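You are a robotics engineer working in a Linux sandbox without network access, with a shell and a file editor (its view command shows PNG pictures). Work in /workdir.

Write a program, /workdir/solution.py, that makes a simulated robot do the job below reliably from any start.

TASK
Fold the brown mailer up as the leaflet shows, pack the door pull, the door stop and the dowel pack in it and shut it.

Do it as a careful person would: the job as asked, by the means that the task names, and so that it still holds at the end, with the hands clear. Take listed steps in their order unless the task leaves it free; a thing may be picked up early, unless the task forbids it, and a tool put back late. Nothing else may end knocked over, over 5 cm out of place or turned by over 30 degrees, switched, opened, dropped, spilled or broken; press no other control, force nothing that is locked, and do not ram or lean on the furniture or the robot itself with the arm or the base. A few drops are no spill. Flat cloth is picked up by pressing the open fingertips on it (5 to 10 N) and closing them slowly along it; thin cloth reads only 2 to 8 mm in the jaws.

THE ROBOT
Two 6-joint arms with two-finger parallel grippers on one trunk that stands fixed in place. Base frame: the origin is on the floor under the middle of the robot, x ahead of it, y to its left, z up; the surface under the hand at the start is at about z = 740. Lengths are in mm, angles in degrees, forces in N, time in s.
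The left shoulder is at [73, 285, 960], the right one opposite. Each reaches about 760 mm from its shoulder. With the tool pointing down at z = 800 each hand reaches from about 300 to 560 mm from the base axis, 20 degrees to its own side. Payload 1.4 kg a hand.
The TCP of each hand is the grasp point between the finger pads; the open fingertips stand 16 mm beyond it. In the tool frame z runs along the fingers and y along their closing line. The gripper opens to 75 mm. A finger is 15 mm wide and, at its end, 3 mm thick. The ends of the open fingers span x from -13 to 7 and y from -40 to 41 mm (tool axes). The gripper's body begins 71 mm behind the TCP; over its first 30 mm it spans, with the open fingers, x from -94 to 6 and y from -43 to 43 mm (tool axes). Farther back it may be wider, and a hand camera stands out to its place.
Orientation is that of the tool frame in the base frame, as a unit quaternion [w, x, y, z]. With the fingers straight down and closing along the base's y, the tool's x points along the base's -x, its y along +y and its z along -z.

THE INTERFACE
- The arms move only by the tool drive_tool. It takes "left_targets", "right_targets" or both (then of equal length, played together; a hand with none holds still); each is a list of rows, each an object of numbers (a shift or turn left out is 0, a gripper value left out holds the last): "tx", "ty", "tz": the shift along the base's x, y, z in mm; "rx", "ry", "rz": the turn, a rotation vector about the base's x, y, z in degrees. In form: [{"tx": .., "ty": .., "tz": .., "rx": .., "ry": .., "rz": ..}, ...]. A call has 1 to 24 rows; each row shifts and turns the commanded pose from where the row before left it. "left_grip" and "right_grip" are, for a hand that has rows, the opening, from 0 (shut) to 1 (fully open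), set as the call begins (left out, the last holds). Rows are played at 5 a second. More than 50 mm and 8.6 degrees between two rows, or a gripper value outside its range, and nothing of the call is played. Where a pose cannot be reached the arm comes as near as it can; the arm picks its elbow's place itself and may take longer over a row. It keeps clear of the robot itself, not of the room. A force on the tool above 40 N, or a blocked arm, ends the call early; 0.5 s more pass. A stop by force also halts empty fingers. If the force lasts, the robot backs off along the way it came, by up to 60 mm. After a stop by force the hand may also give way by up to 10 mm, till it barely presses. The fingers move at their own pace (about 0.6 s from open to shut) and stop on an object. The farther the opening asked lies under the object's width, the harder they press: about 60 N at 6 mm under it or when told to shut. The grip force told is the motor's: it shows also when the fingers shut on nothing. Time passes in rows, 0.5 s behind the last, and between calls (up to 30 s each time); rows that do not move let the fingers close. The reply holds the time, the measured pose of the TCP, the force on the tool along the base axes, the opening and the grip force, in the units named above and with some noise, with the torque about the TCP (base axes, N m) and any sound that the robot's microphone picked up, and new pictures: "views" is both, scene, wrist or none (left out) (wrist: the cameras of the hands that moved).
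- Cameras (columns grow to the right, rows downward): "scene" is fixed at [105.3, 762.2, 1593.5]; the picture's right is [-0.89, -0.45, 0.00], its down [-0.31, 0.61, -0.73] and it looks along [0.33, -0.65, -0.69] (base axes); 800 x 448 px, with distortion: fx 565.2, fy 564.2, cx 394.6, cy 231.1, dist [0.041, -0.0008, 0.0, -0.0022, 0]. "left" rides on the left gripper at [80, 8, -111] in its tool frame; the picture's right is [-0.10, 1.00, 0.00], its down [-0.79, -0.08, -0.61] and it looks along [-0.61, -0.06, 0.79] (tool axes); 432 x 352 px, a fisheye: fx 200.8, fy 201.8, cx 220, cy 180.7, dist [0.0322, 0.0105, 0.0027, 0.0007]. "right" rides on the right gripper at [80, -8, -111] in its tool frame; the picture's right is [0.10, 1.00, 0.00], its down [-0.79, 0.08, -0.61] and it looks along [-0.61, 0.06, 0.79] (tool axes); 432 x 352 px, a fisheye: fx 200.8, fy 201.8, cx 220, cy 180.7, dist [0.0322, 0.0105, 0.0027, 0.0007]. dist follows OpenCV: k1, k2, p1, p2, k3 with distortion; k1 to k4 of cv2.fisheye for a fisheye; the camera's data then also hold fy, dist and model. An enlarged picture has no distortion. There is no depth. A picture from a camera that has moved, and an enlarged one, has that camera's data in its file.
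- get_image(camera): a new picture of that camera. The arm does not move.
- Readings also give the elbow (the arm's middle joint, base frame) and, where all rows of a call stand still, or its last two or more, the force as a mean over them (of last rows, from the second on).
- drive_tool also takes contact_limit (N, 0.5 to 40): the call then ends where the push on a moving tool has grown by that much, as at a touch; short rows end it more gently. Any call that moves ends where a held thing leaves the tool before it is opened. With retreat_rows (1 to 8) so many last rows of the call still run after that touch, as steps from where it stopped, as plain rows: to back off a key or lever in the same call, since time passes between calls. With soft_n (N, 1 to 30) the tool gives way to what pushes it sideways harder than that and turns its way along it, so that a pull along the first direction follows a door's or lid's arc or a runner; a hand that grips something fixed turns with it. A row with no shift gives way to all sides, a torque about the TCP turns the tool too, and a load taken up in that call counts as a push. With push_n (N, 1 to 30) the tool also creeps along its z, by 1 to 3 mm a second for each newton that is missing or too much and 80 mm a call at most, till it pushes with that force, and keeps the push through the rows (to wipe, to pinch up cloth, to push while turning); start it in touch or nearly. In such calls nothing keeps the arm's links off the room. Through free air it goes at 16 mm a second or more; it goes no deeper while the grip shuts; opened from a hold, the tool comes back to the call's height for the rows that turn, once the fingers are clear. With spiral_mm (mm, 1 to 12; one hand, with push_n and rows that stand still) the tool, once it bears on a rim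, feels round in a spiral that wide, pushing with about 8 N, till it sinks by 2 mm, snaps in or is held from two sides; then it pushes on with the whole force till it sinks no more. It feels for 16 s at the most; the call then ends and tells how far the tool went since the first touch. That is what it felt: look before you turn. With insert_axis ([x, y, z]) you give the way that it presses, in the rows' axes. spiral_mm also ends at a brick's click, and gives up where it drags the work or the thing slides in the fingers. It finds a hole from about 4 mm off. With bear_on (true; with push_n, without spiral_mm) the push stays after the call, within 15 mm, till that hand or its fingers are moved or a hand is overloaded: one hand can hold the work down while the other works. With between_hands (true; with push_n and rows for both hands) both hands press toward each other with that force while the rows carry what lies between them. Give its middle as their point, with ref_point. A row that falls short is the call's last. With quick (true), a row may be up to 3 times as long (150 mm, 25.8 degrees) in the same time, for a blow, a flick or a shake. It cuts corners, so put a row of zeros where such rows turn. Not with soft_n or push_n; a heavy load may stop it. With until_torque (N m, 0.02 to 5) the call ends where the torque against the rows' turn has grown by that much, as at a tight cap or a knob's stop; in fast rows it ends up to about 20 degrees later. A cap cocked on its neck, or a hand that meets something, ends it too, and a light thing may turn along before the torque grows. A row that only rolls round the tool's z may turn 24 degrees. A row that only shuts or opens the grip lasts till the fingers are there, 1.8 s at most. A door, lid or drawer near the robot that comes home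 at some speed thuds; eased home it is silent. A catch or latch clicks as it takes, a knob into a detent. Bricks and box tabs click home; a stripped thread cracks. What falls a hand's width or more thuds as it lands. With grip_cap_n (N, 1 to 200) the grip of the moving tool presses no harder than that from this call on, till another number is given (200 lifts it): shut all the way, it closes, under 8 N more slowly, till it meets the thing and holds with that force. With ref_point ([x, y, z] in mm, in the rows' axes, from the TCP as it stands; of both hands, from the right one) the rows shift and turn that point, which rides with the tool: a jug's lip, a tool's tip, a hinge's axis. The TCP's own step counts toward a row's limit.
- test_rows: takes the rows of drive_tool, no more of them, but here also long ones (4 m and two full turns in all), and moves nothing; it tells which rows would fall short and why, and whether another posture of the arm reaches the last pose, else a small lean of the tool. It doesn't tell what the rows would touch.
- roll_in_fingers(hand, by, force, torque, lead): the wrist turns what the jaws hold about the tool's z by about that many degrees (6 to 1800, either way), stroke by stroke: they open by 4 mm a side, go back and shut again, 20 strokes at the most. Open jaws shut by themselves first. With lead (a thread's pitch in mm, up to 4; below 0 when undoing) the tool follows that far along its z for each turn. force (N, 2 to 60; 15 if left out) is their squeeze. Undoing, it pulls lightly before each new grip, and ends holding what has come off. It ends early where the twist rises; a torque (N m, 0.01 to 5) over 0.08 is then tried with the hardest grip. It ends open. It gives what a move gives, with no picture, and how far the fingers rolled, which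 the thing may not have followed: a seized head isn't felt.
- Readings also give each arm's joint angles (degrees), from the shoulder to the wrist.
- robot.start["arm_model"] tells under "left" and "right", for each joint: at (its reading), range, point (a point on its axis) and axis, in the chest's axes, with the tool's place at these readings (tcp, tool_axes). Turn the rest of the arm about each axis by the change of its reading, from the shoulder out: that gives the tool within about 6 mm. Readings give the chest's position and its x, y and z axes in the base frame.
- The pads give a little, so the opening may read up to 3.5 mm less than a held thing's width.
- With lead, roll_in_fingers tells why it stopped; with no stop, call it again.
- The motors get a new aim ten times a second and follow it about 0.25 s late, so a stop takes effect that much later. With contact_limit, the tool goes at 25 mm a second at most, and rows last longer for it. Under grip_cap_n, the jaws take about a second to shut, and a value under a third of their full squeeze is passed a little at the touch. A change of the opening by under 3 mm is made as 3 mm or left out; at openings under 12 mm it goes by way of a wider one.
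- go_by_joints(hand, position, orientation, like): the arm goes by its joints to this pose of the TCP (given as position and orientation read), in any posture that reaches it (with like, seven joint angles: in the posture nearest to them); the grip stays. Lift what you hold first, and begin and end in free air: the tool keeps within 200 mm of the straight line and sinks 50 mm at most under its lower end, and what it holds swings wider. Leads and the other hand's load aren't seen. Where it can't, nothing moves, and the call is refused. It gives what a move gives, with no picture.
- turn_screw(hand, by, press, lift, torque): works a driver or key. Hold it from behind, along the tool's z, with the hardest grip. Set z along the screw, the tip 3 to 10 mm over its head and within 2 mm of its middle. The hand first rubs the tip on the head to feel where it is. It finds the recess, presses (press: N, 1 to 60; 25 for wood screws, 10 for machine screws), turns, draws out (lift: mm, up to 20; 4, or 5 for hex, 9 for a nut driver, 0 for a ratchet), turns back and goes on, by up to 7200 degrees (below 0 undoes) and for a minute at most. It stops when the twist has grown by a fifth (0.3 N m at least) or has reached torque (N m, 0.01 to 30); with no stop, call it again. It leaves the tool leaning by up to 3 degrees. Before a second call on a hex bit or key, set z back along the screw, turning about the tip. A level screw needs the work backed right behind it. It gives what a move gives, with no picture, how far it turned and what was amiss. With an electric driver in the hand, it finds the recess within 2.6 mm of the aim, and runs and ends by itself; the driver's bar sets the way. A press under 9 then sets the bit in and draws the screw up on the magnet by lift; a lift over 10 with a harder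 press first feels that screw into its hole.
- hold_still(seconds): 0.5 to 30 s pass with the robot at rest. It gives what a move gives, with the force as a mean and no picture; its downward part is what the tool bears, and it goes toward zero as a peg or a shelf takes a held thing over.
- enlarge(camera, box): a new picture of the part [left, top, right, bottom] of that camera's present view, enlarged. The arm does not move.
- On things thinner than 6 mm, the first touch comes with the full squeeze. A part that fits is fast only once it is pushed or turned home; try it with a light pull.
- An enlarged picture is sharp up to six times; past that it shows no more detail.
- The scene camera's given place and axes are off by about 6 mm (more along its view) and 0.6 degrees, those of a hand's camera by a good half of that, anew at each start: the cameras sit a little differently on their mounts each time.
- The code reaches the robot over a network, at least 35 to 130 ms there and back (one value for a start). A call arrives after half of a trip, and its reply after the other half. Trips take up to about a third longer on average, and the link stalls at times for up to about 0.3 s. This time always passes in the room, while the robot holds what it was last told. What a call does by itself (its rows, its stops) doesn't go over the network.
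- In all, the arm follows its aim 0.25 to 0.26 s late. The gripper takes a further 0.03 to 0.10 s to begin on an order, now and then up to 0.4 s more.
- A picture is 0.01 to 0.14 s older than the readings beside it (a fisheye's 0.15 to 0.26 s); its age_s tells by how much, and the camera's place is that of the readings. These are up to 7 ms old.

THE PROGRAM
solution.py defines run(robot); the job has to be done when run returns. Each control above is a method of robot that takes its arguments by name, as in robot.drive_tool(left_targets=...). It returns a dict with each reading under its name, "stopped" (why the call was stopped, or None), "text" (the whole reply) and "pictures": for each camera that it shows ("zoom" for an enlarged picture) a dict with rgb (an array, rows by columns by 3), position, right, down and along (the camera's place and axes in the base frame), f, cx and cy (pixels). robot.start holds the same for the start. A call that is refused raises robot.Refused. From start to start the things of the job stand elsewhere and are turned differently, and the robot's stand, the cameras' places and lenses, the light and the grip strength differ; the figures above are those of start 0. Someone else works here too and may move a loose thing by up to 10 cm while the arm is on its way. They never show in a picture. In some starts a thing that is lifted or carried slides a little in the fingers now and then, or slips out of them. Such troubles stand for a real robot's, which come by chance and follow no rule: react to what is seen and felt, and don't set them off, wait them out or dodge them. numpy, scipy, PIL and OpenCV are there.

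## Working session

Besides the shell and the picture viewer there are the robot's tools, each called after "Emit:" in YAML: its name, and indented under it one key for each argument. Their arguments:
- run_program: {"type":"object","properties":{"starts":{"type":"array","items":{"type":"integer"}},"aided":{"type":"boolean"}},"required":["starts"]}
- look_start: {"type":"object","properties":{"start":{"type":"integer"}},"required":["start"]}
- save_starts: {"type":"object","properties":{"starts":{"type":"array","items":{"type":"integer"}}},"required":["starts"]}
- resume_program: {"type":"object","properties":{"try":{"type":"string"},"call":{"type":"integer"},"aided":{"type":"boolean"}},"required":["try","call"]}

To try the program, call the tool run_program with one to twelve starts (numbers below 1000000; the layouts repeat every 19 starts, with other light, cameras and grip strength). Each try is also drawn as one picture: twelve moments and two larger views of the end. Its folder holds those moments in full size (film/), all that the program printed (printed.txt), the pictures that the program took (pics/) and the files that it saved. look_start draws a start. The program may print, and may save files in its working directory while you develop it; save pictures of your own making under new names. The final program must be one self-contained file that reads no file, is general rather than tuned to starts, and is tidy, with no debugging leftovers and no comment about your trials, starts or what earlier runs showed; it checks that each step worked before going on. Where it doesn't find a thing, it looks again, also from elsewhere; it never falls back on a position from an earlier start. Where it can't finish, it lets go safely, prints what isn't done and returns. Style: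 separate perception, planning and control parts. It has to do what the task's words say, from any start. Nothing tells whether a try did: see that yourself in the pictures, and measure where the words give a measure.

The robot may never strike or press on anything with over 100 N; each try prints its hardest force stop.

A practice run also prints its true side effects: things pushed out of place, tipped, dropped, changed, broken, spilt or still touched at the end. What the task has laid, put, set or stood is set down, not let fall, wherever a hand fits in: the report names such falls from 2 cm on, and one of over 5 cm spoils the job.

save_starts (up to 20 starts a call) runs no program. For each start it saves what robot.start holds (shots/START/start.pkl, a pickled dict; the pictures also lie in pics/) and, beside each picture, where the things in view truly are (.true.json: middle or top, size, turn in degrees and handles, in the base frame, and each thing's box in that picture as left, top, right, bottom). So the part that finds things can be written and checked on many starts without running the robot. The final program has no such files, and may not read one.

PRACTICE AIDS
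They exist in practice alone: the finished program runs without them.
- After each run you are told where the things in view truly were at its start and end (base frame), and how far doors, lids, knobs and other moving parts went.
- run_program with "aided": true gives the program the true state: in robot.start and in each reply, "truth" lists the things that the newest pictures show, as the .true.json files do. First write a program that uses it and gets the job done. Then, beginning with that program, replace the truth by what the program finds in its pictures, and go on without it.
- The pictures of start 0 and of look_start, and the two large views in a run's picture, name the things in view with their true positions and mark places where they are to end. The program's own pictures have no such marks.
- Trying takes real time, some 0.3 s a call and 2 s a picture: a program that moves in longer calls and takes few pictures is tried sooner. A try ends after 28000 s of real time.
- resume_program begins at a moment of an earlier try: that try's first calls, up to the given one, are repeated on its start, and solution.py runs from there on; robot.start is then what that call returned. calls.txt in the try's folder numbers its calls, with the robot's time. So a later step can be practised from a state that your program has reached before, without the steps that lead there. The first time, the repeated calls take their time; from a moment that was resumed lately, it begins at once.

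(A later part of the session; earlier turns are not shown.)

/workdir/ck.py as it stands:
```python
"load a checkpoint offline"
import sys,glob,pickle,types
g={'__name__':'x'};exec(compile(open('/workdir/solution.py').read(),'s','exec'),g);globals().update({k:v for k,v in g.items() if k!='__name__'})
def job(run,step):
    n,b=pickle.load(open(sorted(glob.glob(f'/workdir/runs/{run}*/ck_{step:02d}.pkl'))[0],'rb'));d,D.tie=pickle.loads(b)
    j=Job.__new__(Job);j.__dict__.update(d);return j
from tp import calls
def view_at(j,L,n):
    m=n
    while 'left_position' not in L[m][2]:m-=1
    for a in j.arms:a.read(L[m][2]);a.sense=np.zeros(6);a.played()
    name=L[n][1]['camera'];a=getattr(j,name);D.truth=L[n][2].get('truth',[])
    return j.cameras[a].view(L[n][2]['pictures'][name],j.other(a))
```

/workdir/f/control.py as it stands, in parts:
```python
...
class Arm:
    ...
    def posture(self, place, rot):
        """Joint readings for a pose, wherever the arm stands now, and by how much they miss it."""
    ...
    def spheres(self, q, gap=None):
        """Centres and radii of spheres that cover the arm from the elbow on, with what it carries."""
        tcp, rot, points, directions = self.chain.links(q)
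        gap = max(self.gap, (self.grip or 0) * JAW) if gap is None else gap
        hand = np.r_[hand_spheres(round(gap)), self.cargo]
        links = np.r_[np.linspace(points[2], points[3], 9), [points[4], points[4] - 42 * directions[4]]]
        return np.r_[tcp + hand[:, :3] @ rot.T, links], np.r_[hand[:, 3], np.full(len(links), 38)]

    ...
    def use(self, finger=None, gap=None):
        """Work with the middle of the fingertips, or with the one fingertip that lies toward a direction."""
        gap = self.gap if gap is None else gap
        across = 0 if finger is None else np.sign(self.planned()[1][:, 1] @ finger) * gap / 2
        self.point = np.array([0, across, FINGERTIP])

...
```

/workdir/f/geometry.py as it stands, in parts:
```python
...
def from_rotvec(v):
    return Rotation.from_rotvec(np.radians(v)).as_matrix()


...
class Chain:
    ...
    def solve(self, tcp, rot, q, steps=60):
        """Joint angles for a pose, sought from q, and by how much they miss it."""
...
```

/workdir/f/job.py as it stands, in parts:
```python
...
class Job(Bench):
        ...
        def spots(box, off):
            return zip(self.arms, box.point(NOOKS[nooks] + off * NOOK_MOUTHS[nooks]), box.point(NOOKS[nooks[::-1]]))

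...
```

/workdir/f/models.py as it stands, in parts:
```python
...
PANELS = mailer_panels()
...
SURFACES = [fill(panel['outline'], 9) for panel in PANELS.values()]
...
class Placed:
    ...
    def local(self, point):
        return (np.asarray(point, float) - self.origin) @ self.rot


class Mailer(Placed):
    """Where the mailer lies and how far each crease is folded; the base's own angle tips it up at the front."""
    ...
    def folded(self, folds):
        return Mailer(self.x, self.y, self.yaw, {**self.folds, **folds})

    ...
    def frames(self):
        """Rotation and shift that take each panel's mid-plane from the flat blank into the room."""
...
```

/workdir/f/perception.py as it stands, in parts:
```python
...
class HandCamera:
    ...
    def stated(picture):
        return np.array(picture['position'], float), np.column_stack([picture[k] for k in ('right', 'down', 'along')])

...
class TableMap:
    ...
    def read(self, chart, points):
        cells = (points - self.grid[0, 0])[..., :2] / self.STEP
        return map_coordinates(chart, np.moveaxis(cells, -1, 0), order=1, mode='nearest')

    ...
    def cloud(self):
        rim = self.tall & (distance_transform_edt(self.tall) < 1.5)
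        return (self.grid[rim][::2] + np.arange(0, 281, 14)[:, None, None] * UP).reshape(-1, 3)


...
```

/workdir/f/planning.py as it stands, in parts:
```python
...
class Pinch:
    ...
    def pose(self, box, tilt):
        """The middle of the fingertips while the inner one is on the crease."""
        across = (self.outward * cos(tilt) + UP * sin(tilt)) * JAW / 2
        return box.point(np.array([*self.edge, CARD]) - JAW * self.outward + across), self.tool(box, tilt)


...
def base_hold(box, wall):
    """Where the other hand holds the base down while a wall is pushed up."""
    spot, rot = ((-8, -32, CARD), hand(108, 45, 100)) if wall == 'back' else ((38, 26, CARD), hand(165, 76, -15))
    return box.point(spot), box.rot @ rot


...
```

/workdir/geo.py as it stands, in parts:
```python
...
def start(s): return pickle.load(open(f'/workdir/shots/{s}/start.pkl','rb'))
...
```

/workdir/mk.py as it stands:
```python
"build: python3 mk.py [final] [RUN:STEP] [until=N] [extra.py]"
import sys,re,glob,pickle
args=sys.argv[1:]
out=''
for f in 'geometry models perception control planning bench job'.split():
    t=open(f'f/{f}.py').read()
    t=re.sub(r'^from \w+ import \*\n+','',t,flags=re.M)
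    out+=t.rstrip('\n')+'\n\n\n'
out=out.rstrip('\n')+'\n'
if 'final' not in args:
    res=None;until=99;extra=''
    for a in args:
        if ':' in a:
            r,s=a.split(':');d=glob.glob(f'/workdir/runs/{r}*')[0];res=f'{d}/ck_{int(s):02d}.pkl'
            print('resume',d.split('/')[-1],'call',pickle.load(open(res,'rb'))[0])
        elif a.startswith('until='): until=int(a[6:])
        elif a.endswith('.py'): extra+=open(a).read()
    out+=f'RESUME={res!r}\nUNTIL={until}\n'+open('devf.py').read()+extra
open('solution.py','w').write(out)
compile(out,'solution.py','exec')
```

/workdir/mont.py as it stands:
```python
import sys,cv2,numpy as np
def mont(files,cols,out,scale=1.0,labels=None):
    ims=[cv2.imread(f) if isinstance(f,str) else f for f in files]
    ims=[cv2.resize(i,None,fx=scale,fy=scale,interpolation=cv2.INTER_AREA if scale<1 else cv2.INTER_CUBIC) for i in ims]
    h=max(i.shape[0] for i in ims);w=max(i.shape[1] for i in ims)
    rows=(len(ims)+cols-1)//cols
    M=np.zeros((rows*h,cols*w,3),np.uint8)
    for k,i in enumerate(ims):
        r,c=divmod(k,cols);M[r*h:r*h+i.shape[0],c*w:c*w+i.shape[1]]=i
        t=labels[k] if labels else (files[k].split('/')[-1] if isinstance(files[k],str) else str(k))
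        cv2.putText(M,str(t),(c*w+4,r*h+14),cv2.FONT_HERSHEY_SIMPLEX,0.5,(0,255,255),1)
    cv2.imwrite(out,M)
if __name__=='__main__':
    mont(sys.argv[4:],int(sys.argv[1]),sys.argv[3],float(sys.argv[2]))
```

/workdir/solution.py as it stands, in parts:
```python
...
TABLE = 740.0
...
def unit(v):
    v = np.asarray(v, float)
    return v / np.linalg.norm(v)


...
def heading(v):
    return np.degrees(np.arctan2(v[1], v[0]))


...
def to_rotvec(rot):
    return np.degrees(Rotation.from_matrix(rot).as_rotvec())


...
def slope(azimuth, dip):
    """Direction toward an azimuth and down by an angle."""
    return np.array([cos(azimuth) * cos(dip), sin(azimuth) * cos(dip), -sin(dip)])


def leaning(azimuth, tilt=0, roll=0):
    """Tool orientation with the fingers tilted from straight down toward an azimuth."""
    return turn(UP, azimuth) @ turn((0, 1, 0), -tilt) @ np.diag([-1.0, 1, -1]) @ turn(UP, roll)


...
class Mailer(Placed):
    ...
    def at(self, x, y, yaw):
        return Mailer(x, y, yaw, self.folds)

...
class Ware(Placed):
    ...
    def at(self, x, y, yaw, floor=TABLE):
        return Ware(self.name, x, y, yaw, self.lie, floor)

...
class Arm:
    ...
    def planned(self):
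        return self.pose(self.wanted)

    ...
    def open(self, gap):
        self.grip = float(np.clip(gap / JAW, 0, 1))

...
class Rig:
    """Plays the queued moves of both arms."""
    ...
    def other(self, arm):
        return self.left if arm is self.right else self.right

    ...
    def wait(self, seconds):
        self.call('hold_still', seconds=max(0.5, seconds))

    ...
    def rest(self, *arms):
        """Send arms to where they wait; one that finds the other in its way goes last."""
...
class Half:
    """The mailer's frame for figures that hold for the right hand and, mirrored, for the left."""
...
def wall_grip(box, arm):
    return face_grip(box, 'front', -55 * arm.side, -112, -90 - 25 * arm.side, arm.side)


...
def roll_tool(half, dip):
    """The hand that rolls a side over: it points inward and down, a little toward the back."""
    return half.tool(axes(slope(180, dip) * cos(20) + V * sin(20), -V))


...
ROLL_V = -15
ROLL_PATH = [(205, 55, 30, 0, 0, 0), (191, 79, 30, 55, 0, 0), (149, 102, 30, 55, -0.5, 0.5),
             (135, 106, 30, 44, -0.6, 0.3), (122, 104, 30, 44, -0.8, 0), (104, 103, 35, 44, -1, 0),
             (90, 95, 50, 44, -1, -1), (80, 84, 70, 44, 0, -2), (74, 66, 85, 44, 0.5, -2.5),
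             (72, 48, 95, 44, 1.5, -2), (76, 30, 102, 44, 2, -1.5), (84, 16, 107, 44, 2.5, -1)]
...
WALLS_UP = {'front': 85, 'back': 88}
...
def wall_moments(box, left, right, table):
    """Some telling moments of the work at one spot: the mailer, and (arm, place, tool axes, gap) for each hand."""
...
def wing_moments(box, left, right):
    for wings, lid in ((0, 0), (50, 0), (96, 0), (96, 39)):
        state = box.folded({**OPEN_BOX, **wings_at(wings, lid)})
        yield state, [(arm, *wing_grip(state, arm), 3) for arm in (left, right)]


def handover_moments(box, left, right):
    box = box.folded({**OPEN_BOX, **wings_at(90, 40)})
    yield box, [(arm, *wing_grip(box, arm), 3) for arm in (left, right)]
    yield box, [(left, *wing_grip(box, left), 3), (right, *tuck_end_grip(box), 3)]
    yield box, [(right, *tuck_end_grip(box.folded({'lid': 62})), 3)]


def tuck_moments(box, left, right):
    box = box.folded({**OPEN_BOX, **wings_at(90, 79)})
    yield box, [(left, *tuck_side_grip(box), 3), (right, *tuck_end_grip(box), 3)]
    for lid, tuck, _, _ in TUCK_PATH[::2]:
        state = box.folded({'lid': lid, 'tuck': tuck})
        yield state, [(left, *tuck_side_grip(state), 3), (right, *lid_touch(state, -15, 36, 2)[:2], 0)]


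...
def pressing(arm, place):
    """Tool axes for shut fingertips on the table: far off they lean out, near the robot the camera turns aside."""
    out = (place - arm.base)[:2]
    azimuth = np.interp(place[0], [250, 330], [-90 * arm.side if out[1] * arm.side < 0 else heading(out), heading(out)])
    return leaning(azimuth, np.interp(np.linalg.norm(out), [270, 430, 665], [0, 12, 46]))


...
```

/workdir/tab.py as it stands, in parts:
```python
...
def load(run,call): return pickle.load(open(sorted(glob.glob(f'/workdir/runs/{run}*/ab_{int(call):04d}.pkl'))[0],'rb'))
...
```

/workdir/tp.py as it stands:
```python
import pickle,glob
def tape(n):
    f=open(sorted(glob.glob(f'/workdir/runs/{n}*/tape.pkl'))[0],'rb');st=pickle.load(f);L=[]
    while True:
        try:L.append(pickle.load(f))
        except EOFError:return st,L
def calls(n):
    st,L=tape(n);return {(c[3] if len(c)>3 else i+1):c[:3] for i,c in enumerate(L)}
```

```bash
cd /workdir; for d in runs/08[4-8]*; do n=$(grep -n 'fold the back wall' $d/dbg.txt | head -1 | cut -d: -f1); [ -n "$n" ] && { echo "-- $d"; sed -n "$n,\$p" $d/dbg.txt | grep -v '   true ' | grep -v ' tip ' | sed -n 2,5p | cut -c1-150; }; done
```

```text
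-- runs/087_start0
[157] see q 0.99 386 -50 -128 d [ 0.5 -1.6] -0.4 base=19 front=30(32) back=20(20)
[160] see q 0.62 393 -54 -128 d [  1.8 -13.4] -6.0 front=30(21) back=22(21)
[163] SETBACK the left arm cannot reach there ['fold_back_wall:2157', 'travel:1121']
[164]  TRUE 404 -56 -122.9 tilt 0 back=135 front=25
-- runs/087_start10
[245] see q 0.87 423 -36 -138 d [-0.5  0.6] -0.1 front=26(32) back=24(21)
[248] see q 0.93 425 -42 -138 d [2.6 3.8] 1.0 front=26(29) back=22(21)
[260] see q 0.93 423 -35 -138 d [-3.5 -0.4] 0.5 front=26(26) back=97(96) Rbe=2(-36)
[260] == 9 fold the front wall up  t=619 cpu=21
-- runs/087_start13
[217] see q 0.94 391 -40 -132 d [-2.3 -0.5] 0.4 front=14(15) back=23(21)
[220] see q 0.86 391 -45 -132 d [2.  2.2] -0.0 front=14(15) back=21(21)
[232] see q 0.62 389 -41 -131 d [-4.3  0.4] 1.1 front=14(15) back=82(95) Rbe=-20(-35) Lbe=-4
[232] == 9 fold the front wall up  t=543 cpu=18
-- runs/088_start19
[207] see back/335 base+back/356 q 0.97 390 -32 -128 d [-0.3 -0.7] -0.2 base=20 front=30(32) back=20(20)
[210] see q 0.63 0.97 410 -44 -123 d [2.7 3.2] -0.2 front=30(21) back=21(21)
[210] SETBACK the mailer is not where it was ['fold_back_wall:2293', 'glance:1936']
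[211]  TRUE 409 -40 -122.3 tilt 0 back=21 front=21
-- runs/088_start25
[168] see back/312 base+back/254 q 0.94 388 -27 -130 d [-4.1 -3.2] -0.2 back=21(20) Rbe=15(-0)
[171] see q 0.87 391 -37 -130 d [1.6 2.5] -0.0 back=21(20) Rbe=9
[187] NOT SEEN back/287 Lbe/17 Rbe/21 q 0.03 0.05 0.03 0.03 391 -37 -130 d [ 17.6 147.6] 32.0 back=86(55) Rbe=9(-0)
[189] NOT SEEN back/287 Lbe/17 Rbe/21 q 0.09 0.16 0.20 0.10 391 -37 -130 d [ 17.6 147.6] 32.0 back=86(55) Rbe=9(-0)
-- runs/088_start29
[159] see back/353 base+back/275 q 0.89 419 -36 -141 d [-0.5  0.3] 0.2 front=27(32) back=22(20) Rbe=20 Lbe=8(0) Lw=6
[162] see q 0.96 421 -40 -141 d [0.8 2.8] 0.2 front=27(31) back=20(20) Rbe=9 Lbe=7(0)
[178] NOT SEEN back/248 Lbe/17 Rbe/13 q -0.06 0.17 0.21 0.00 421 -40 -141 d [ 14.5 160.2] 27.2 front=27(31) back=86(52) Rbe=9(-0) Lbe=7(0)
[180] NOT SEEN back/248 Lbe/17 Rbe/13 q 0.09 0.25 0.25 0.07 421 -40 -141 d [ 14.5 160.2] 27.2 front=27 back=86(52) Rbe=9(-0) Lbe=7(0)
-- runs/088_start30
[140] see back/341 base+back/263 q 0.94 442 -56 -141 d [-0.2  0.1] -0.9 front=29(32) back=22(20) Rbe=15
[143] see q 0.95 444 -61 -140 d [2.4 2.1] 0.7 front=29(28) back=21(20) Rbe=8(0)
[159] NOT SEEN back/279 Lbe/16 Rbe/17 q -0.03 0.15 0.13 -0.03 444 -61 -140 d [ 20.2 155.3] 29.7 front=29 back=86(52) Rbe=8(0)
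[161] NOT SEEN back/279 Lbe/16 Rbe/17 q 0.07 0.25 0.27 0.09 444 -61 -140 d [ 20.2 155.3] 29.7 front=29 back=86(52) Rbe=8(0)
-- runs/088_start32
[130] see back/351 base+back/279 q 0.97 393 -44 -132 d [-1.6  0.1] 0.9 back=21(20) Rbe=15
[133] see q 0.90 393 -49 -132 d [1.4 1.8] 0.7 back=20(21) Rbe=9(-0)
[150] see back/163 Lbe/0 Rbe/2 q 0.76 0.76 0.77 0.76 398 -49 -132 d [-1.7  5.4] 0.1 back=101(89) lid=-0(13) tuck=-3(13) Rbe=-53(-39) Lbe=1(-39)
[150] == 9 fold the front wall up  t=351 cpu=22
```

```bash
cd /workdir; ls runs/088_start30 runs/088_start30/film; cat runs/088_start30/calls.txt | sed -n '140,150p' | cut -c1-150; cat pv.py ov.py
```

```text
runs/088_start30:
ab_0087.pkl
ab_0091.pkl
ab_0098.pkl
ab_0102.pkl
ab_0110.pkl
ab_0112.pkl
ab_0123.pkl
ab_0125.pkl
ab_0136.pkl
ab_0140.pkl
ab_0143.pkl
ab_0159.pkl
ab_0161.pkl
ab_0163.pkl
ab_0170.pkl
ab_0172.pkl
ab_0174.pkl
ab_0181.pkl
ab_0183.pkl
ab_0185.pkl
ab_0192.pkl
ab_0194.pkl
ab_0196.pkl
calls.txt
ck_00.pkl
ck_01.pkl
ck_02.pkl
ck_03.pkl
ck_04.pkl
ck_05.pkl
ck_06.pkl
ck_07.pkl
ck_08.pkl
dbg.txt
film
film.png
pics
printed.txt
solution.py
tape.pkl

runs/088_start30/film:
00_0s.png
01_24s.png
02_55s.png
03_81s.png
04_109s.png
05_147s.png
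06_192s.png
07_239s.png
08_300s.png
09_385s.png
10_475s.png
11_563s.png
140 314.4 s get_image
141 319.5 s drive_tool
142 320.7 s hold_still
143 320.7 s get_image
144 326.8 s drive_tool
145 329.6 s drive_tool
146 331.8 s drive_tool
147 337.3 s drive_tool
148 341.3 s drive_tool
149 345.2 s drive_tool
150 346.6 s drive_tool
"montage of the pictures of given calls: python3 pv.py RUN cols scale call..."
import sys,cv2
from tp import calls
from mont import mont
L=calls(sys.argv[1]);ims=[];lab=[]
for n in sys.argv[4:]:
    for k,p in L[int(n)][2]['pictures'].items():ims.append(p['rgb'][...,::-1].copy());lab.append(f'{n} {k}')
mont(ims,int(sys.argv[2]),'tmp/m.png',float(sys.argv[3]),lab)
"overlay of the refit: python3 ov.py cols scale RUN:call ..."
import sys
from tab import *
from mont import mont
ims=[];lab=[]
for a in sys.argv[3:]:
    run,c=a.split(':');box,views,doubts,shift,(tb,F)=load(run,c)
    fit=MailerFit(box,views,{k:v for k,v in doubts.items() if v},shift)
    ims.append(draw(fit.box,fit.views[-1],None,float(sys.argv[2])));lab.append(a)
mont(ims,int(sys.argv[1]),'/workdir/tmp/m.png',1,lab)
```

```bash
cd /workdir; cat > t_r.py <<'E'
import sys
from ck import *
def cmdposes(run,a,first,last):
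    L=calls(run);out=[]
    # commanded poses integrated from last reading before
    m=first-1
    while 'left_position' not in L[m][2]:m-=1
    a.read(L[m][2]);p,R=a.stated.pose(a.reading);q=a.reading
    for n in range(first,last+1):
        for r in L[n][1].get(a.name+'_targets',[]):
            p=p+[r['tx'],r['ty'],r['tz']];R=from_rotvec([r['rx'],r['ry'],r['rz']])@R
            q=a.stated.solve(p,R,q)[0];out.append((n,q))
    return out
if __name__=='__main__':
  for run,first,box in(('088_start30',146,(444,-61,-140)),('088_start25',174,(391,-37,-130)),('088_start19',228,(420,-48,-121))):
    j=job(run,8);a=j.left;print(run)
    b=Mailer(*box,{'front':29,'back':125})
    for n,q in cmdposes(run,a,first,first+1)[5::2]:
        P,S=a.spheres(q,0);best=[]
        for name,surf,(rot,sh) in zip(PANELS,SURFACES,b.frames.values()):
            d=cKDTree(surf@rot.T+sh).query(P)[0]-S;best.append((round(d.min()),name,int(d.argmin())))
        print(n,b.local(a.pose(q)[0]),sorted(best)[:2],len(P))
E
python3 t_r.py
```

```text
088_start30
146 [-17.   11.4 124.2] [(-17, 'tuck', 63), (-11, 'lid', 63)] 81
146 [-13.4  -7.  145.8] [(-15, 'tuck', 63), (-8, 'lid', 35)] 81
147 [-12.2  -9.8 151.6] [(-16, 'tuck', 63), (-10, 'lid', 31)] 81
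147 [ -8.7 -18.9 168.2] [(-17, 'tuck', 63), (4, 'lid', 30)] 81
147 [ -3.7 -36.2 192.8] [(-10, 'tuck', 34), (27, 'lid', 19)] 81
147 [-17.8 -58.8 213.2] [(-4, 'tuck', 30), (47, 'lid', 19)] 81
147 [-58.1 -60.4 219.8] [(6, 'tuck', 38), (54, 'lid', 19)] 81
147 [-107.4  -85.2  219. ] [(8, 'tuck', 24), (63, 'lid', 19)] 81
147 [-154.2 -121.1  220.3] [(29, 'tuck', 38), (95, 'lid', 38)] 81
147 [-175.1 -142.8  221.8] [(38, 'tuck', 38), (104, 'lid', 38)] 81
147 [-193.7 -166.5  224.1] [(52, 'tuck', 38), (116, 'lid', 38)] 81
147 [-209.5 -191.7  227.1] [(74, 'tuck', 38), (131, 'lid', 38)] 81
147 [-222.3 -217.8  230.8] [(100, 'tuck', 38), (151, 'lid', 38)] 81
147 [-232.  -244.2  235.2] [(127, 'tuck', 38), (175, 'lid', 38)] 81
088_start25
174 [ -8.1 -12.3 108.7] [(-11, 'tuck', 47), (-9, 'lid', 42)] 81
174 [ -4.5 -30.5 130.4] [(-9, 'tuck', 47), (1, 'lid', 15)] 81
175 [  2.6 -19.5 143.1] [(-10, 'tuck', 46), (-7, 'lid', 27)] 81
175 [  6.7 -21.7 157.1] [(-15, 'tuck', 63), (-2, 'lid', 27)] 81
175 [ 12.6 -27.2 180.5] [(-13, 'tuck', 50), (20, 'lid', 24)] 81
175 [ 18.2 -38.2 212.7] [(3, 'tuck', 33), (46, 'lid', 19)] 81
175 [ 20.9 -57.4 252.3] [(37, 'tuck', 27), (86, 'lid', 19)] 81
175 [ 14.8 -84.6 294.1] [(72, 'tuck', 19), (132, 'lid', 19)] 81
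175 [-41.4 -79.  282.8] [(62, 'tuck', 20), (120, 'lid', 19)] 81
175 [-99.7 -85.9 289.6] [(72, 'tuck', 19), (129, 'lid', 19)] 81
175 [-142.7  -99.9  295.6] [(96, 'tuck', 19), (144, 'lid', 19)] 81
175 [-170.1 -112.8  300. ] [(114, 'tuck', 43), (162, 'lid', 19)] 81
175 [-195.7 -128.5  304.8] [(128, 'tuck', 43), (183, 'lid', 27)] 81
175 [-219.1 -146.6  309.9] [(146, 'tuck', 43), (198, 'lid', 38)] 81
088_start19
228 [  0.5 -18.4 108.6] [(-8, 'tuck', 47), (-5, 'lid', 42)] 81
228 [  3.7 -36.5 130.2] [(-6, 'tuck', 47), (4, 'lid', 0)] 81
229 [ 12.5 -27.7 143.9] [(-11, 'tuck', 62), (-6, 'lid', 8)] 81
229 [ 17.3 -32.  161.2] [(-9, 'tuck', 51), (2, 'lid', 24)] 81
229 [ 23.5 -40.9 189.8] [(-10, 'tuck', 35), (23, 'lid', 19)] 81
229 [ 28.  -56.9 228.9] [(16, 'tuck', 27), (63, 'lid', 19)] 81
229 [ 26.8 -81.9 276.4] [(55, 'tuck', 19), (115, 'lid', 19)] 81
229 [-19.5 -81.9 283.2] [(62, 'tuck', 19), (122, 'lid', 19)] 81
229 [-84.9 -80.8 262.6] [(43, 'tuck', 19), (102, 'lid', 19)] 81
229 [-150.1  -93.9  257.5] [(63, 'tuck', 27), (111, 'lid', 19)] 81
229 [-180.9 -105.7  255.6] [(69, 'tuck', 43), (124, 'lid', 30)] 81
229 [-209.4 -120.4  254.1] [(79, 'tuck', 38), (130, 'lid', 38)] 81
229 [-235.3 -137.6  253.3] [(97, 'tuck', 38), (141, 'lid', 38)] 81
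229 [-258.3 -156.7  252.9] [(121, 'tuck', 38), (159, 'lid', 38)] 81
```

```bash
cd /workdir; cat > t_r2.py <<'E'
from ck import *
for run in ('088_start30','088_start19','088_start32'):
  j=job(run,8);a=j.left;b=j.layout.spots['walls'];a.use();print(run,b.origin,b.yaw)
  p0,R=base_hold(b,'back')
  for way in ([(10,-45,55),(-120,-130,60),(-230,-150,90)],[(10,-45,55),(-60,-110,50),(-220,-140,70)],[(0,-45,50),(-150,-90,50),(-250,-120,70)],[(-15,-40,45),(-150,-90,50),(-250,-120,70)]):
    q=a.posture(p0,R)[0];out=[]
    pts=np.vstack([np.linspace(x,y,4)[1:] for x,y in zip([(0,0,0)]+way,way)])
    for w in pts:
        q,miss=a.solve(p0+b.rot@w,R,q);P,S=a.spheres(q,0)
        out.append('/'.join(f"{(cKDTree(b.folded({'back':k,'front':33}).cloud()).query(P)[0]-S).min():.0f}" for k in (125,135))+(f'!{miss:.0f}' if miss>1 else ''))
    print('  ',' '.join(out),'end',[round((cKDTree(b.folded({'back':k,'front':33}).cloud()).query(P)[0]-S).min()) for k in (145,160)],q)
E
python3 t_r2.py
```

```text
088_start30 [430. -55. 740.] -136
   3/-19 15/-11 35/9 21/21 21/21 44/44 60/60 87/72 115/89 end [66, 75] [   4.1   13.6  145.8  -18.9   74.  -114. ]
   3/-19 15/-11 35/9 22/22 11/11 20/20 33/33 56/56 92/82 end [50, 52] [   7.    18.9  146.5  -25.2   75.9 -111.8]
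   2/-18 12/-12 31/5 23/19 15/15 15/15 40/40 68/61 87/84 end [63, 66] [   4.7   23.7  138.   -21.2   74.4 -113.5]
   1/-18 9/-16 25/-2 22/15 14/14 15/15 40/40 68/61 87/84 end [63, 66] [   4.7   23.7  138.   -21.2   74.4 -113.5]
088_start19 [400. -40. 740.] -130
   3/-18 15/-9 35/10 21/21 21/21 36/36!20 54/47!21 84/59!17 115/86!7 end [65, 76] [   4.9    1.7  158.   -16.4   80.4 -109.8]
   3/-18 15/-9 35/10 22/22 11/11 20/20 28/28!13 51/51!17 92/77!9 end [48, 53] [   8.5    8.9  158.   -23.8   83.  -107.1]
   2/-17 12/-11 31/6 23/18 15/15 15/15 40/40 68/61 87/84 end [63, 66] [   4.7   14.3  153.3  -25.9   80.3 -110. ]
   1/-17 9/-15 25/-3 22/14 14/14 15/15 40/40 68/61 87/84 end [63, 66] [   4.7   14.3  153.3  -25.9   80.3 -110. ]
088_start32 [385. -40. 740.] -130
   3/-17 15/-8 35/11 21/21 21/21 36/36!23 54/43!26 84/54!22 115/84!13 end [65, 77] [   8.8   -1.2  158.   -18.3   81.3 -111.8]
   3/-17 15/-8 35/11 22/22 11/11 19/19!1 27/27!17 50/46!22 91/73!15 end [47, 53] [  12.8    6.4  158.   -26.    84.2 -108.7]
   2/-16 12/-11 31/6 23/18 15/15 15/15 40/40 68/61 87/84 end [63, 66] [   8.6   12.6  155.6  -32.5   81.1 -111.9]
   1/-16 9/-15 25/-3 22/14 14/14 15/15 40/40 68/61 87/84 end [63, 66] [   8.6   12.6  155.6  -32.5   81.1 -111.9]
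```

```bash
cd /workdir; grep -h -o -E "\[[0-9]+\] STOP.*meet[^]]*" runs/08[4-8]*/dbg.txt | cut -c1-200 | head -30; grep -l meet runs/*/dbg.txt | tr '\n' ' '; cat tp.py; python3 - <<'E'
from tp import calls
L=calls('088_start19')
print(L[415][2]['text'][:1500])
import numpy as np
print(L[0]['arm_model'] if isinstance(L[0],dict) else type(L[0]))
E
```

```text
[252] STOP None ["right hand out of reach, approached as far as the arm can: row 5 (row 5: the arm would meet the robot's body; short by 9.0 mm and 0.0 degrees)"
[415] STOP None ['right hand out of reach, approached as far as the arm can: row 20 (row 20: the arm would meet the other arm; short by 5.0 mm and 2.0 degrees)'
[450] STOP None ['right hand out of reach, approached as far as the arm can: row 20 (row 20: the arm would meet the other arm; short by 6.0 mm and 3.0 degrees)'
[485] STOP None ['right hand out of reach, approached as far as the arm can: row 20 (row 20: the arm would meet the other arm; short by 6.0 mm and 3.0 degrees)'
[520] STOP None ['right hand out of reach, approached as far as the arm can: row 20 (row 20: the arm would meet the other arm; short by 5.0 mm and 3.0 degrees)'
[135] STOP None ["left hand out of reach, approached as far as the arm can: row 4 (row 4: the arm would meet the robot's body; short by 7.0 mm and 0.0 degrees)"
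[149] STOP None ["left hand out of reach, approached as far as the arm can: row 4 (row 4: the arm would meet the robot's body; short by 7.0 mm and 0.0 degrees)"
[164] STOP None ["left hand out of reach, approached as far as the arm can: row 4 (row 4: the arm would meet the robot's body; short by 7.0 mm and 0.0 degrees)"
[178] STOP None ["left hand out of reach, approached as far as the arm can: row 4 (row 4: the arm would meet the robot's body; short by 6.0 mm and 0.0 degrees)"
[106] STOP None ["left hand out of reach, approached as far as the arm can: row 22 (row 22: the arm would meet the robot's body; short by 9.0 mm and 3.0 degrees)"
[120] STOP None ["left hand out of reach, approached as far as the arm can: row 4 (row 4: the arm would meet the robot's body; short by 12.0 mm and 1.0 degrees)"
[135] STOP None ["left hand out of reach, approached as far as the arm can: row 4 (row 4: the arm would meet the robot's body; short by 12.0 mm and 0.0 degrees)"
[151] STOP None ["left hand out of reach, approached as far as the arm can: row 3 (row 3: the arm would meet the robot's body; short by 9.0 mm and 0.0 degrees)"
[96] STOP None ['left hand out of reach, approached as far as the arm can: row 8 (row 8: the arm would meet the other arm; short by 17.0 mm and 0.0 degrees)'
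[98] STOP None ['left hand out of reach, approached as far as the arm can: row 3 (row 3: the arm would meet the other arm; short by 14.0 mm and 0.0 degrees)'
[113] STOP None ['left hand out of reach, approached as far as the arm can: row 7 (row 7: the arm would meet the other arm; short by 18.0 mm and 0.0 degrees)'
[115] STOP None ['left hand out of reach, approached as far as the arm can: row 3 (row 3: the arm would meet the other arm; short by 14.0 mm and 0.0 degrees)'
[130] STOP None ['left hand out of reach, approached as far as the arm can: row 6 (row 6: the arm would meet the other arm; short by 4.0 mm and 0.0 degrees)'
[132] STOP None ['left hand out of reach, approached as far as the arm can: row 3 (row 3: the arm would meet the other arm; short by 20.0 mm and 1.0 degrees)'
runs/009_start7/dbg.txt runs/013_start17/dbg.txt runs/016_start17/dbg.txt runs/021_start17/dbg.txt runs/024_start17/dbg.txt runs/038_start13/dbg.txt runs/040_start13/dbg.txt runs/042_start13/dbg.txt runs/052_start13/dbg.txt runs/053_start13/dbg.txt runs/087_start0/dbg.txt runs/088_start19/dbg.txt runs/088_start21/dbg.txt runs/088_start28/dbg.txt runs/088_start35/dbg.txt import pickle,glob
def tape(n):
    f=open(sorted(glob.glob(f'/workdir/runs/{n}*/tape.pkl'))[0],'rb');st=pickle.load(f);L=[]
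    while True:
        try:L.append(pickle.load(f))
        except EOFError:return st,L
def calls(n):
    st,L=tape(n);return {(c[3] if len(c)>3 else i+1):c[:3] for i,c in enumerate(L)}
t: 1021.0
left_position: [360.2, 114.5, 796.6]
left_orientation: [0.103, 0.654, 0.734, -0.154]
left_wrist_force: [0.0, 0.1, 9.0]
left_wrist_torque: [0.19, -0.06, 0.02]
left_finger_gap: 2.6
left_gripper_force: 36.6
left_joint angles: [27.9, 28.2, 0.0, 112.7, 31.5, 70.0, -54.1]
left_elbow: [188.0, 232.0, 1193.1]
right_position: [421.7, -33.3, 801.6]
right_orientation: [0.21, -0.081, 0.972, -0.064]
right_wrist_force: [-1.2, -1.6, 0.8]
right_wrist_torque: [0.08, 0.0, 0.03]
right_finger_gap: 44.2
right_gripper_force: 0.6
right_joint angles: [41.2, 41.8, 0.0, 89.3, 33.0, 110.2, 28.8]
right_elbow: [208.1, -171.1, 1156.9]
right hand out of reach, approached as far as the arm can: row 20 (row 20: the arm would meet the other arm; short by 5.0 mm and 2.0 degrees)
right joints allow a turn about the tool's z of: [90.0, 0.0]
chest position: [0.1, -0.0, 959.9]
chest axes: [[1.0, 0.0, 0.0001], [0.0, 1.0, 0.0], [-0.0001, 0.0, 1.0]]Traceback (most recent call last):
  File "<stdin>", line 5, in <module>
KeyError: 0
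```

```bash
cd /workdir; cat > e_self.py <<'E'

def run(robot):
    import pickle,re
    rig=Rig(robot);L,R=rig.arms;rng=np.random.default_rng(int(abs(robot.start['left_position'][0]*1000+robot.start['right_position'][1]*777))%100000)
    rig.rest(L,R);rig.wait(1)
    class T:
        inset=staticmethod(lambda p:np.full(len(np.atleast_2d(p)),99.) if np.ndim(p)>1 else 99.)
    def row(a,b): return dict(zip(('tx','ty','tz','rx','ry','rz'),np.r_[b[0]-a[0],to_rotvec(b[1]@a[1].T)].tolist()))
    def roll_m(box,arm,holder):
        half=Half(box.folded(WALLS_UP),arm.side)
        for u,z,dip,gap,*_ in ROLL_PATH[5:]: yield box,[(arm,half.at(u,ROLL_V,z),roll_tool(half,dip),gap),(holder,*wall_grip(half.box,holder),3)]
    def slide_m(box):
        for _ in range(4):
            c=np.array([rng.uniform(300,520),rng.uniform(-150,150),TABLE]);d=slope(rng.uniform(10,170),0)*110
            yield box,[(L,c+d,pressing(L,c+d),0),(R,c-d,pressing(R,c-d),0)]
    stages=[((400,-40,-130),lambda b:wall_moments(b,L,R,T)),((440,0,-90),lambda b:wing_moments(b,L,R)),((522,15,-86),lambda b:handover_moments(b,L,R)),((582,-180,-70),lambda b:tuck_moments(b,L,R)),((400,0,0),slide_m),((400,0,0),slide_m)]
    for a,h in((L,R),(R,L)):
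        stages+=[((440,-20*a.side,-90-2*a.side),partial(roll_m,arm=a,holder=h)),((440,-20*a.side,-90-2*a.side),partial(side_moments,arm=a,holder=h)),((425,0,-90+16*a.side),partial(ear_moments,arm=a,holder=h,wall='back'))]
    out=[];now={a:a.stated.pose(a.aim) for a in rig.arms}
    for n in range(420):
        paths={}
        if n%4==3:
            a=rig.arms[n//4%2];p=np.array([330,rng.uniform(-150,450)*a.side,TABLE+rng.uniform(-30,120)]);rot=pressing(a,p-(rng.uniform(0,130),0,0)) if rng.random()<.6 else leaning(heading(p-a.base)+rng.uniform(-50,50),rng.uniform(0,60),rng.uniform(-90,90))
            paths[a]=[(p-(8*i,0,0),rot) for i in range(23)];o=rig.other(a);paths[o]=[o.planned()]*23;k=-1
        else:
            k=rng.integers(len(stages));nom,mom=stages[k]
            ms=[h for _,h in mom(Mailer(*(nom+rng.normal(0,1,3)*(20,20,4)))) if len(h)==2];hands=ms[rng.integers(len(ms))]
            P={a:(p+rng.normal(0,12,3),from_rotvec(rng.normal(0,5,3))@r) for a,p,r,g in hands}
            d=unit(unit(P[L][0]-P[R][0])+V+rng.normal(0,.3,3))
            for a in rig.arms: paths[a]=[(P[a][0]+a.side*d*(40-4*i),P[a][1]) for i in range(23)]
        Q={};ok=True
        for a in rig.arms:
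            q=a.posture(*paths[a][0])[0];Q[a]=[]
            for p,r in paths[a]:
                q,miss=a.solve(p,r,q);Q[a].append(q)
        rows={}
        for a in rig.arms:
            poses=[now[a]]+[a.stated.pose(q) for q in Q[a]];rows[a.name+'_targets']=[row(x,y) for x,y in zip(poses,poses[1:])]
        try: txt=robot.test_rows(**rows)['text']
        except robot.Refused as e: txt='REFUSED '+str(e)
        out.append((k,np.array(Q[L]),np.array(Q[R]),txt))
    pickle.dump((robot.start['arm_model'],L.gap,out),open('self.pkl','wb'))
E
python3 mk.py e_self.py; cp solution.py tmp/sol_e.py
```

```text
(no output)
```

Emit:
run_program:
  starts: [0,1]

```text
start 0: the program ran to its end; ended at 64 s after 423 calls; force stops 0; side effects: none; picture: runs/089_start0/film.png
truly, at the start (base frame, mm): brown mailer middle [299.0, -92.0, 741.0], turned -79.0 degrees; door pull middle [461.0, 186.0, 748.0], turned -121.0 degrees; brown mailer inside top [303.0, -91.0, 743.0], turned -79.0 degrees; door stop middle [433.0, -444.0, 748.0], turned -87.0 degrees; dowel pack middle [536.0, -273.0, 748.0], turned 114.0 degrees; brown mailer left outer wall middle [271.0, 51.0, 741.0], turned to 0.0 degrees (shut 90.0, open 0.0); brown mailer left wall top middle [263.0, 90.0, 741.0], turned to 0.0 degrees (shut 90.0, open 0.0); brown mailer left front ear middle [176.0, 20.0, 741.0], turned to -0.0 degrees (shut 90.0, open 0.0); brown mailer left back ear middle [370.0, 59.0, 741.0], turned to 0.0 degrees (shut 90.0, open 0.0); brown mailer left inner wall middle [255.0, 128.0, 741.0], turned to 0.0 degrees (shut 90.0, open 0.0); brown mailer front wall middle [201.0, -111.0, 741.0], turned to 0.0 degrees (shut 90.0, open 0.0); brown mailer back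 wall middle [398.0, -72.0, 741.0], turned to -0.0 degrees (shut 90.0, open 0.0); brown mailer right outer wall middle [328.0, -234.0, 741.0], turned to -0.0 degrees (shut 90.0, open 0.0); brown mailer right wall top middle [336.0, -273.0, 741.0], turned to 0.0 degrees (shut 90.0, open 0.0); brown mailer right inner wall middle [344.0, -311.0, 741.0], turned to 0.0 degrees (shut 90.0, open 0.0); brown mailer right front ear middle [229.0, -242.0, 741.0], turned to -0.0 degrees (shut 90.0, open 0.0)
truly, at the end (base frame, mm): brown mailer middle [299.0, -92.0, 741.0], turned -79.0 degrees; door pull middle [461.0, 186.0, 748.0], turned -121.0 degrees; brown mailer inside top [303.0, -91.0, 743.0], turned -79.0 degrees; door stop middle [433.0, -444.0, 748.0], turned -87.0 degrees; dowel pack middle [536.0, -273.0, 748.0], turned 114.0 degrees; brown mailer right inner wall middle [344.0, -311.0, 741.0], turned to 0.0 degrees (shut 90.0, open 0.0); brown mailer right wall top middle [336.0, -273.0, 741.0], turned to 0.0 degrees (shut 90.0, open 0.0); brown mailer right front ear middle [229.0, -242.0, 741.0], turned to -0.0 degrees (shut 90.0, open 0.0); brown mailer right outer wall middle [328.0, -234.0, 741.0], turned to -0.0 degrees (shut 90.0, open 0.0); brown mailer right back ear middle [423.0, -203.0, 741.0], turned to 0.0 degrees (shut 90.0, open 0.0); brown mailer front wall middle [201.0, -111.0, 741.0], turned to 0.0 degrees (shut 90.0, open 0.0); brown mailer left inner wall middle [255.0, 128.0, 741.0], turned to 0.0 degrees (shut 90.0, open 0.0)
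truly, parts that move: brown mailer left outer wall turns from 90 (shut) to 0 (open) degrees: 0 at the start, 0 to 0 on the way, 0 at the end; brown mailer left wall top turns from 90 (shut) to 0 (open) degrees: 0 at the start, 0 to 0 on the way, 0 at the end; brown mailer left front ear turns from 90 (shut) to 0 (open) degrees: -0 at the start, -0 to -0 on the way, -0 at the end; brown mailer left back ear turns from 90 (shut) to 0 (open) degrees: 0 at the start, 0 to 0 on the way, 0 at the end; brown mailer left inner wall turns from 90 (shut) to 0 (open) degrees: 0 at the start, 0 to 0 on the way, 0 at the end; brown mailer front wall turns from 90 (shut) to 0 (open) degrees: 0 at the start, 0 to 0 on the way, 0 at the end; brown mailer back wall turns from 90 (shut) to 0 (open) degrees: -0 at the start, -0 to -0 on the way, -0 at the end; brown mailer right outer wall turns from 90 (shut) to 0 (open) degrees: -0 at the start, -0 to -0 on the way, -0 at the end

start 1: the program ran to its end; ended at 49 s after 423 calls; force stops 0; side effects: none; picture: runs/089_start1/film.png
truly, at the start (base frame, mm): brown mailer middle [341.0, -116.0, 741.0], turned -99.0 degrees; door pull middle [368.0, 265.0, 748.0], turned -38.0 degrees; brown mailer inside top [345.0, -116.0, 743.0], turned -99.0 degrees; door stop middle [454.0, -393.0, 748.0], turned 13.0 degrees; dowel pack middle [397.0, -544.0, 748.0], turned 112.0 degrees; brown mailer right wall top middle [312.0, -298.0, 741.0], turned to 0.0 degrees (shut 90.0, open 0.0); brown mailer right inner wall middle [305.0, -337.0, 741.0], turned to 0.0 degrees (shut 90.0, open 0.0); brown mailer right outer wall middle [318.0, -259.0, 741.0], turned to -0.0 degrees (shut 90.0, open 0.0); brown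 mailer right front ear middle [222.0, -232.0, 741.0], turned to -0.0 degrees (shut 90.0, open 0.0); brown mailer left front ear middle [265.0, 32.0, 741.0], turned to -0.0 degrees (shut 90.0, open 0.0); brown mailer left outer wall middle [365.0, 27.0, 741.0], turned to 0.0 degrees (shut 90.0, open 0.0); brown mailer right back ear middle [418.0, -264.0, 741.0], turned to 0.0 degrees (shut 90.0, open 0.0); brown mailer left wall top middle [371.0, 67.0, 741.0], turned to 0.0 degrees (shut 90.0, open 0.0); brown mailer front wall middle [243.0, -99.0, 741.0], turned to 0.0 degrees (shut 90.0, open 0.0); brown mailer left inner wall middle [378.0, 105.0, 741.0], turned to 0.0 degrees (shut 90.0, open 0.0); brown mailer left back ear middle [461.0, 0.0, 741.0], turned to 0.0 degrees (shut 90.0, open 0.0)
truly, at the end (base frame, mm): brown mailer middle [341.0, -116.0, 741.0], turned -99.0 degrees; door pull middle [368.0, 265.0, 748.0], turned -38.0 degrees; brown mailer inside top [345.0, -116.0, 743.0], turned -99.0 degrees; door stop middle [454.0, -393.0, 748.0], turned 13.0 degrees; dowel pack middle [397.0, -544.0, 748.0], turned 112.0 degrees; brown mailer right inner wall middle [305.0, -337.0, 741.0], turned to 0.0 degrees (shut 90.0, open 0.0); brown mailer right wall top middle [312.0, -298.0, 741.0], turned to 0.0 degrees (shut 90.0, open 0.0); brown mailer right outer wall middle [318.0, -259.0, 741.0], turned to -0.0 degrees (shut 90.0, open 0.0); brown mailer right front ear middle [222.0, -232.0, 741.0], turned to -0.0 degrees (shut 90.0, open 0.0); brown mailer right back ear middle [418.0, -264.0, 741.0], turned to 0.0 degrees (shut 90.0, open 0.0); brown mailer right lid wing middle [519.0, -271.0, 741.0], turned to 0.0 degrees (shut 90.0, open 0.0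); brown mailer front wall middle [243.0, -99.0, 741.0], turned to 0.0 degrees (shut 90.0, open 0.0)
truly, parts that move: brown mailer right wall top turns from 90 (shut) to 0 (open) degrees: 0 at the start, 0 to 0 on the way, 0 at the end; brown mailer right inner wall turns from 90 (shut) to 0 (open) degrees: 0 at the start, 0 to 0 on the way, 0 at the end; brown mailer right outer wall turns from 90 (shut) to 0 (open) degrees: -0 at the start, -0 to -0 on the way, -0 at the end; brown mailer right front ear turns from 90 (shut) to 0 (open) degrees: -0 at the start, -0 to -0 on the way, -0 at the end; brown mailer left front ear turns from 90 (shut) to 0 (open) degrees: -0 at the start, -0 to -0 on the way, -0 at the end; brown mailer left outer wall turns from 90 (shut) to 0 (open) degrees: 0 at the start, 0 to 0 on the way, 0 at the end; brown mailer right back ear turns from 90 (shut) to 0 (open) degrees: 0 at the start, 0 to 0 on the way, 0 at the end; brown mailer left wall top turns from 90 (shut) to 0 (open) degrees: 0 at the start, 0 to 0 on the way, 0 at the end
```

```bash
cd /workdir; python3 - <<'E'
import pickle,collections,re
m,gap,out=pickle.load(open('runs/089_start0/self.pkl','rb'))
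print(gap)
for o in out[:8]:print(o[0],o[3][:520].replace('\n',' | '),'\n')
print(collections.Counter(x for o in out for x in set(re.findall(r'row \d+: ([^;]*);',o[3]))))
E
```

```text
75.0
7 every row is in reach 

2 every row is in reach 

3 every row is in reach 

-1 left hand would fall short: row 17, 18, 19, 20, 21, 22, 23 (row 17: the arm would meet the robot's body; short by 7.0 mm and 0.0 degrees; no clear posture reaches the last pose from here) 

3 every row is in reach 

5 every row is in reach 

0 every row is in reach 

-1 right hand would fall short: row 15, 16, 17, 18, 19, 20, 21, 22, 23 (row 15: the arm would meet the robot's body; short by 9.0 mm and 0.0 degrees; no clear posture reaches the last pose from here) 

Counter({"the arm would meet the robot's body": 105, 'the arm would meet the other arm': 22, 'joint 4 at its end (1 is at the shoulder)': 1, 'joint 6 at its end (1 is at the shoulder)': 1})
```

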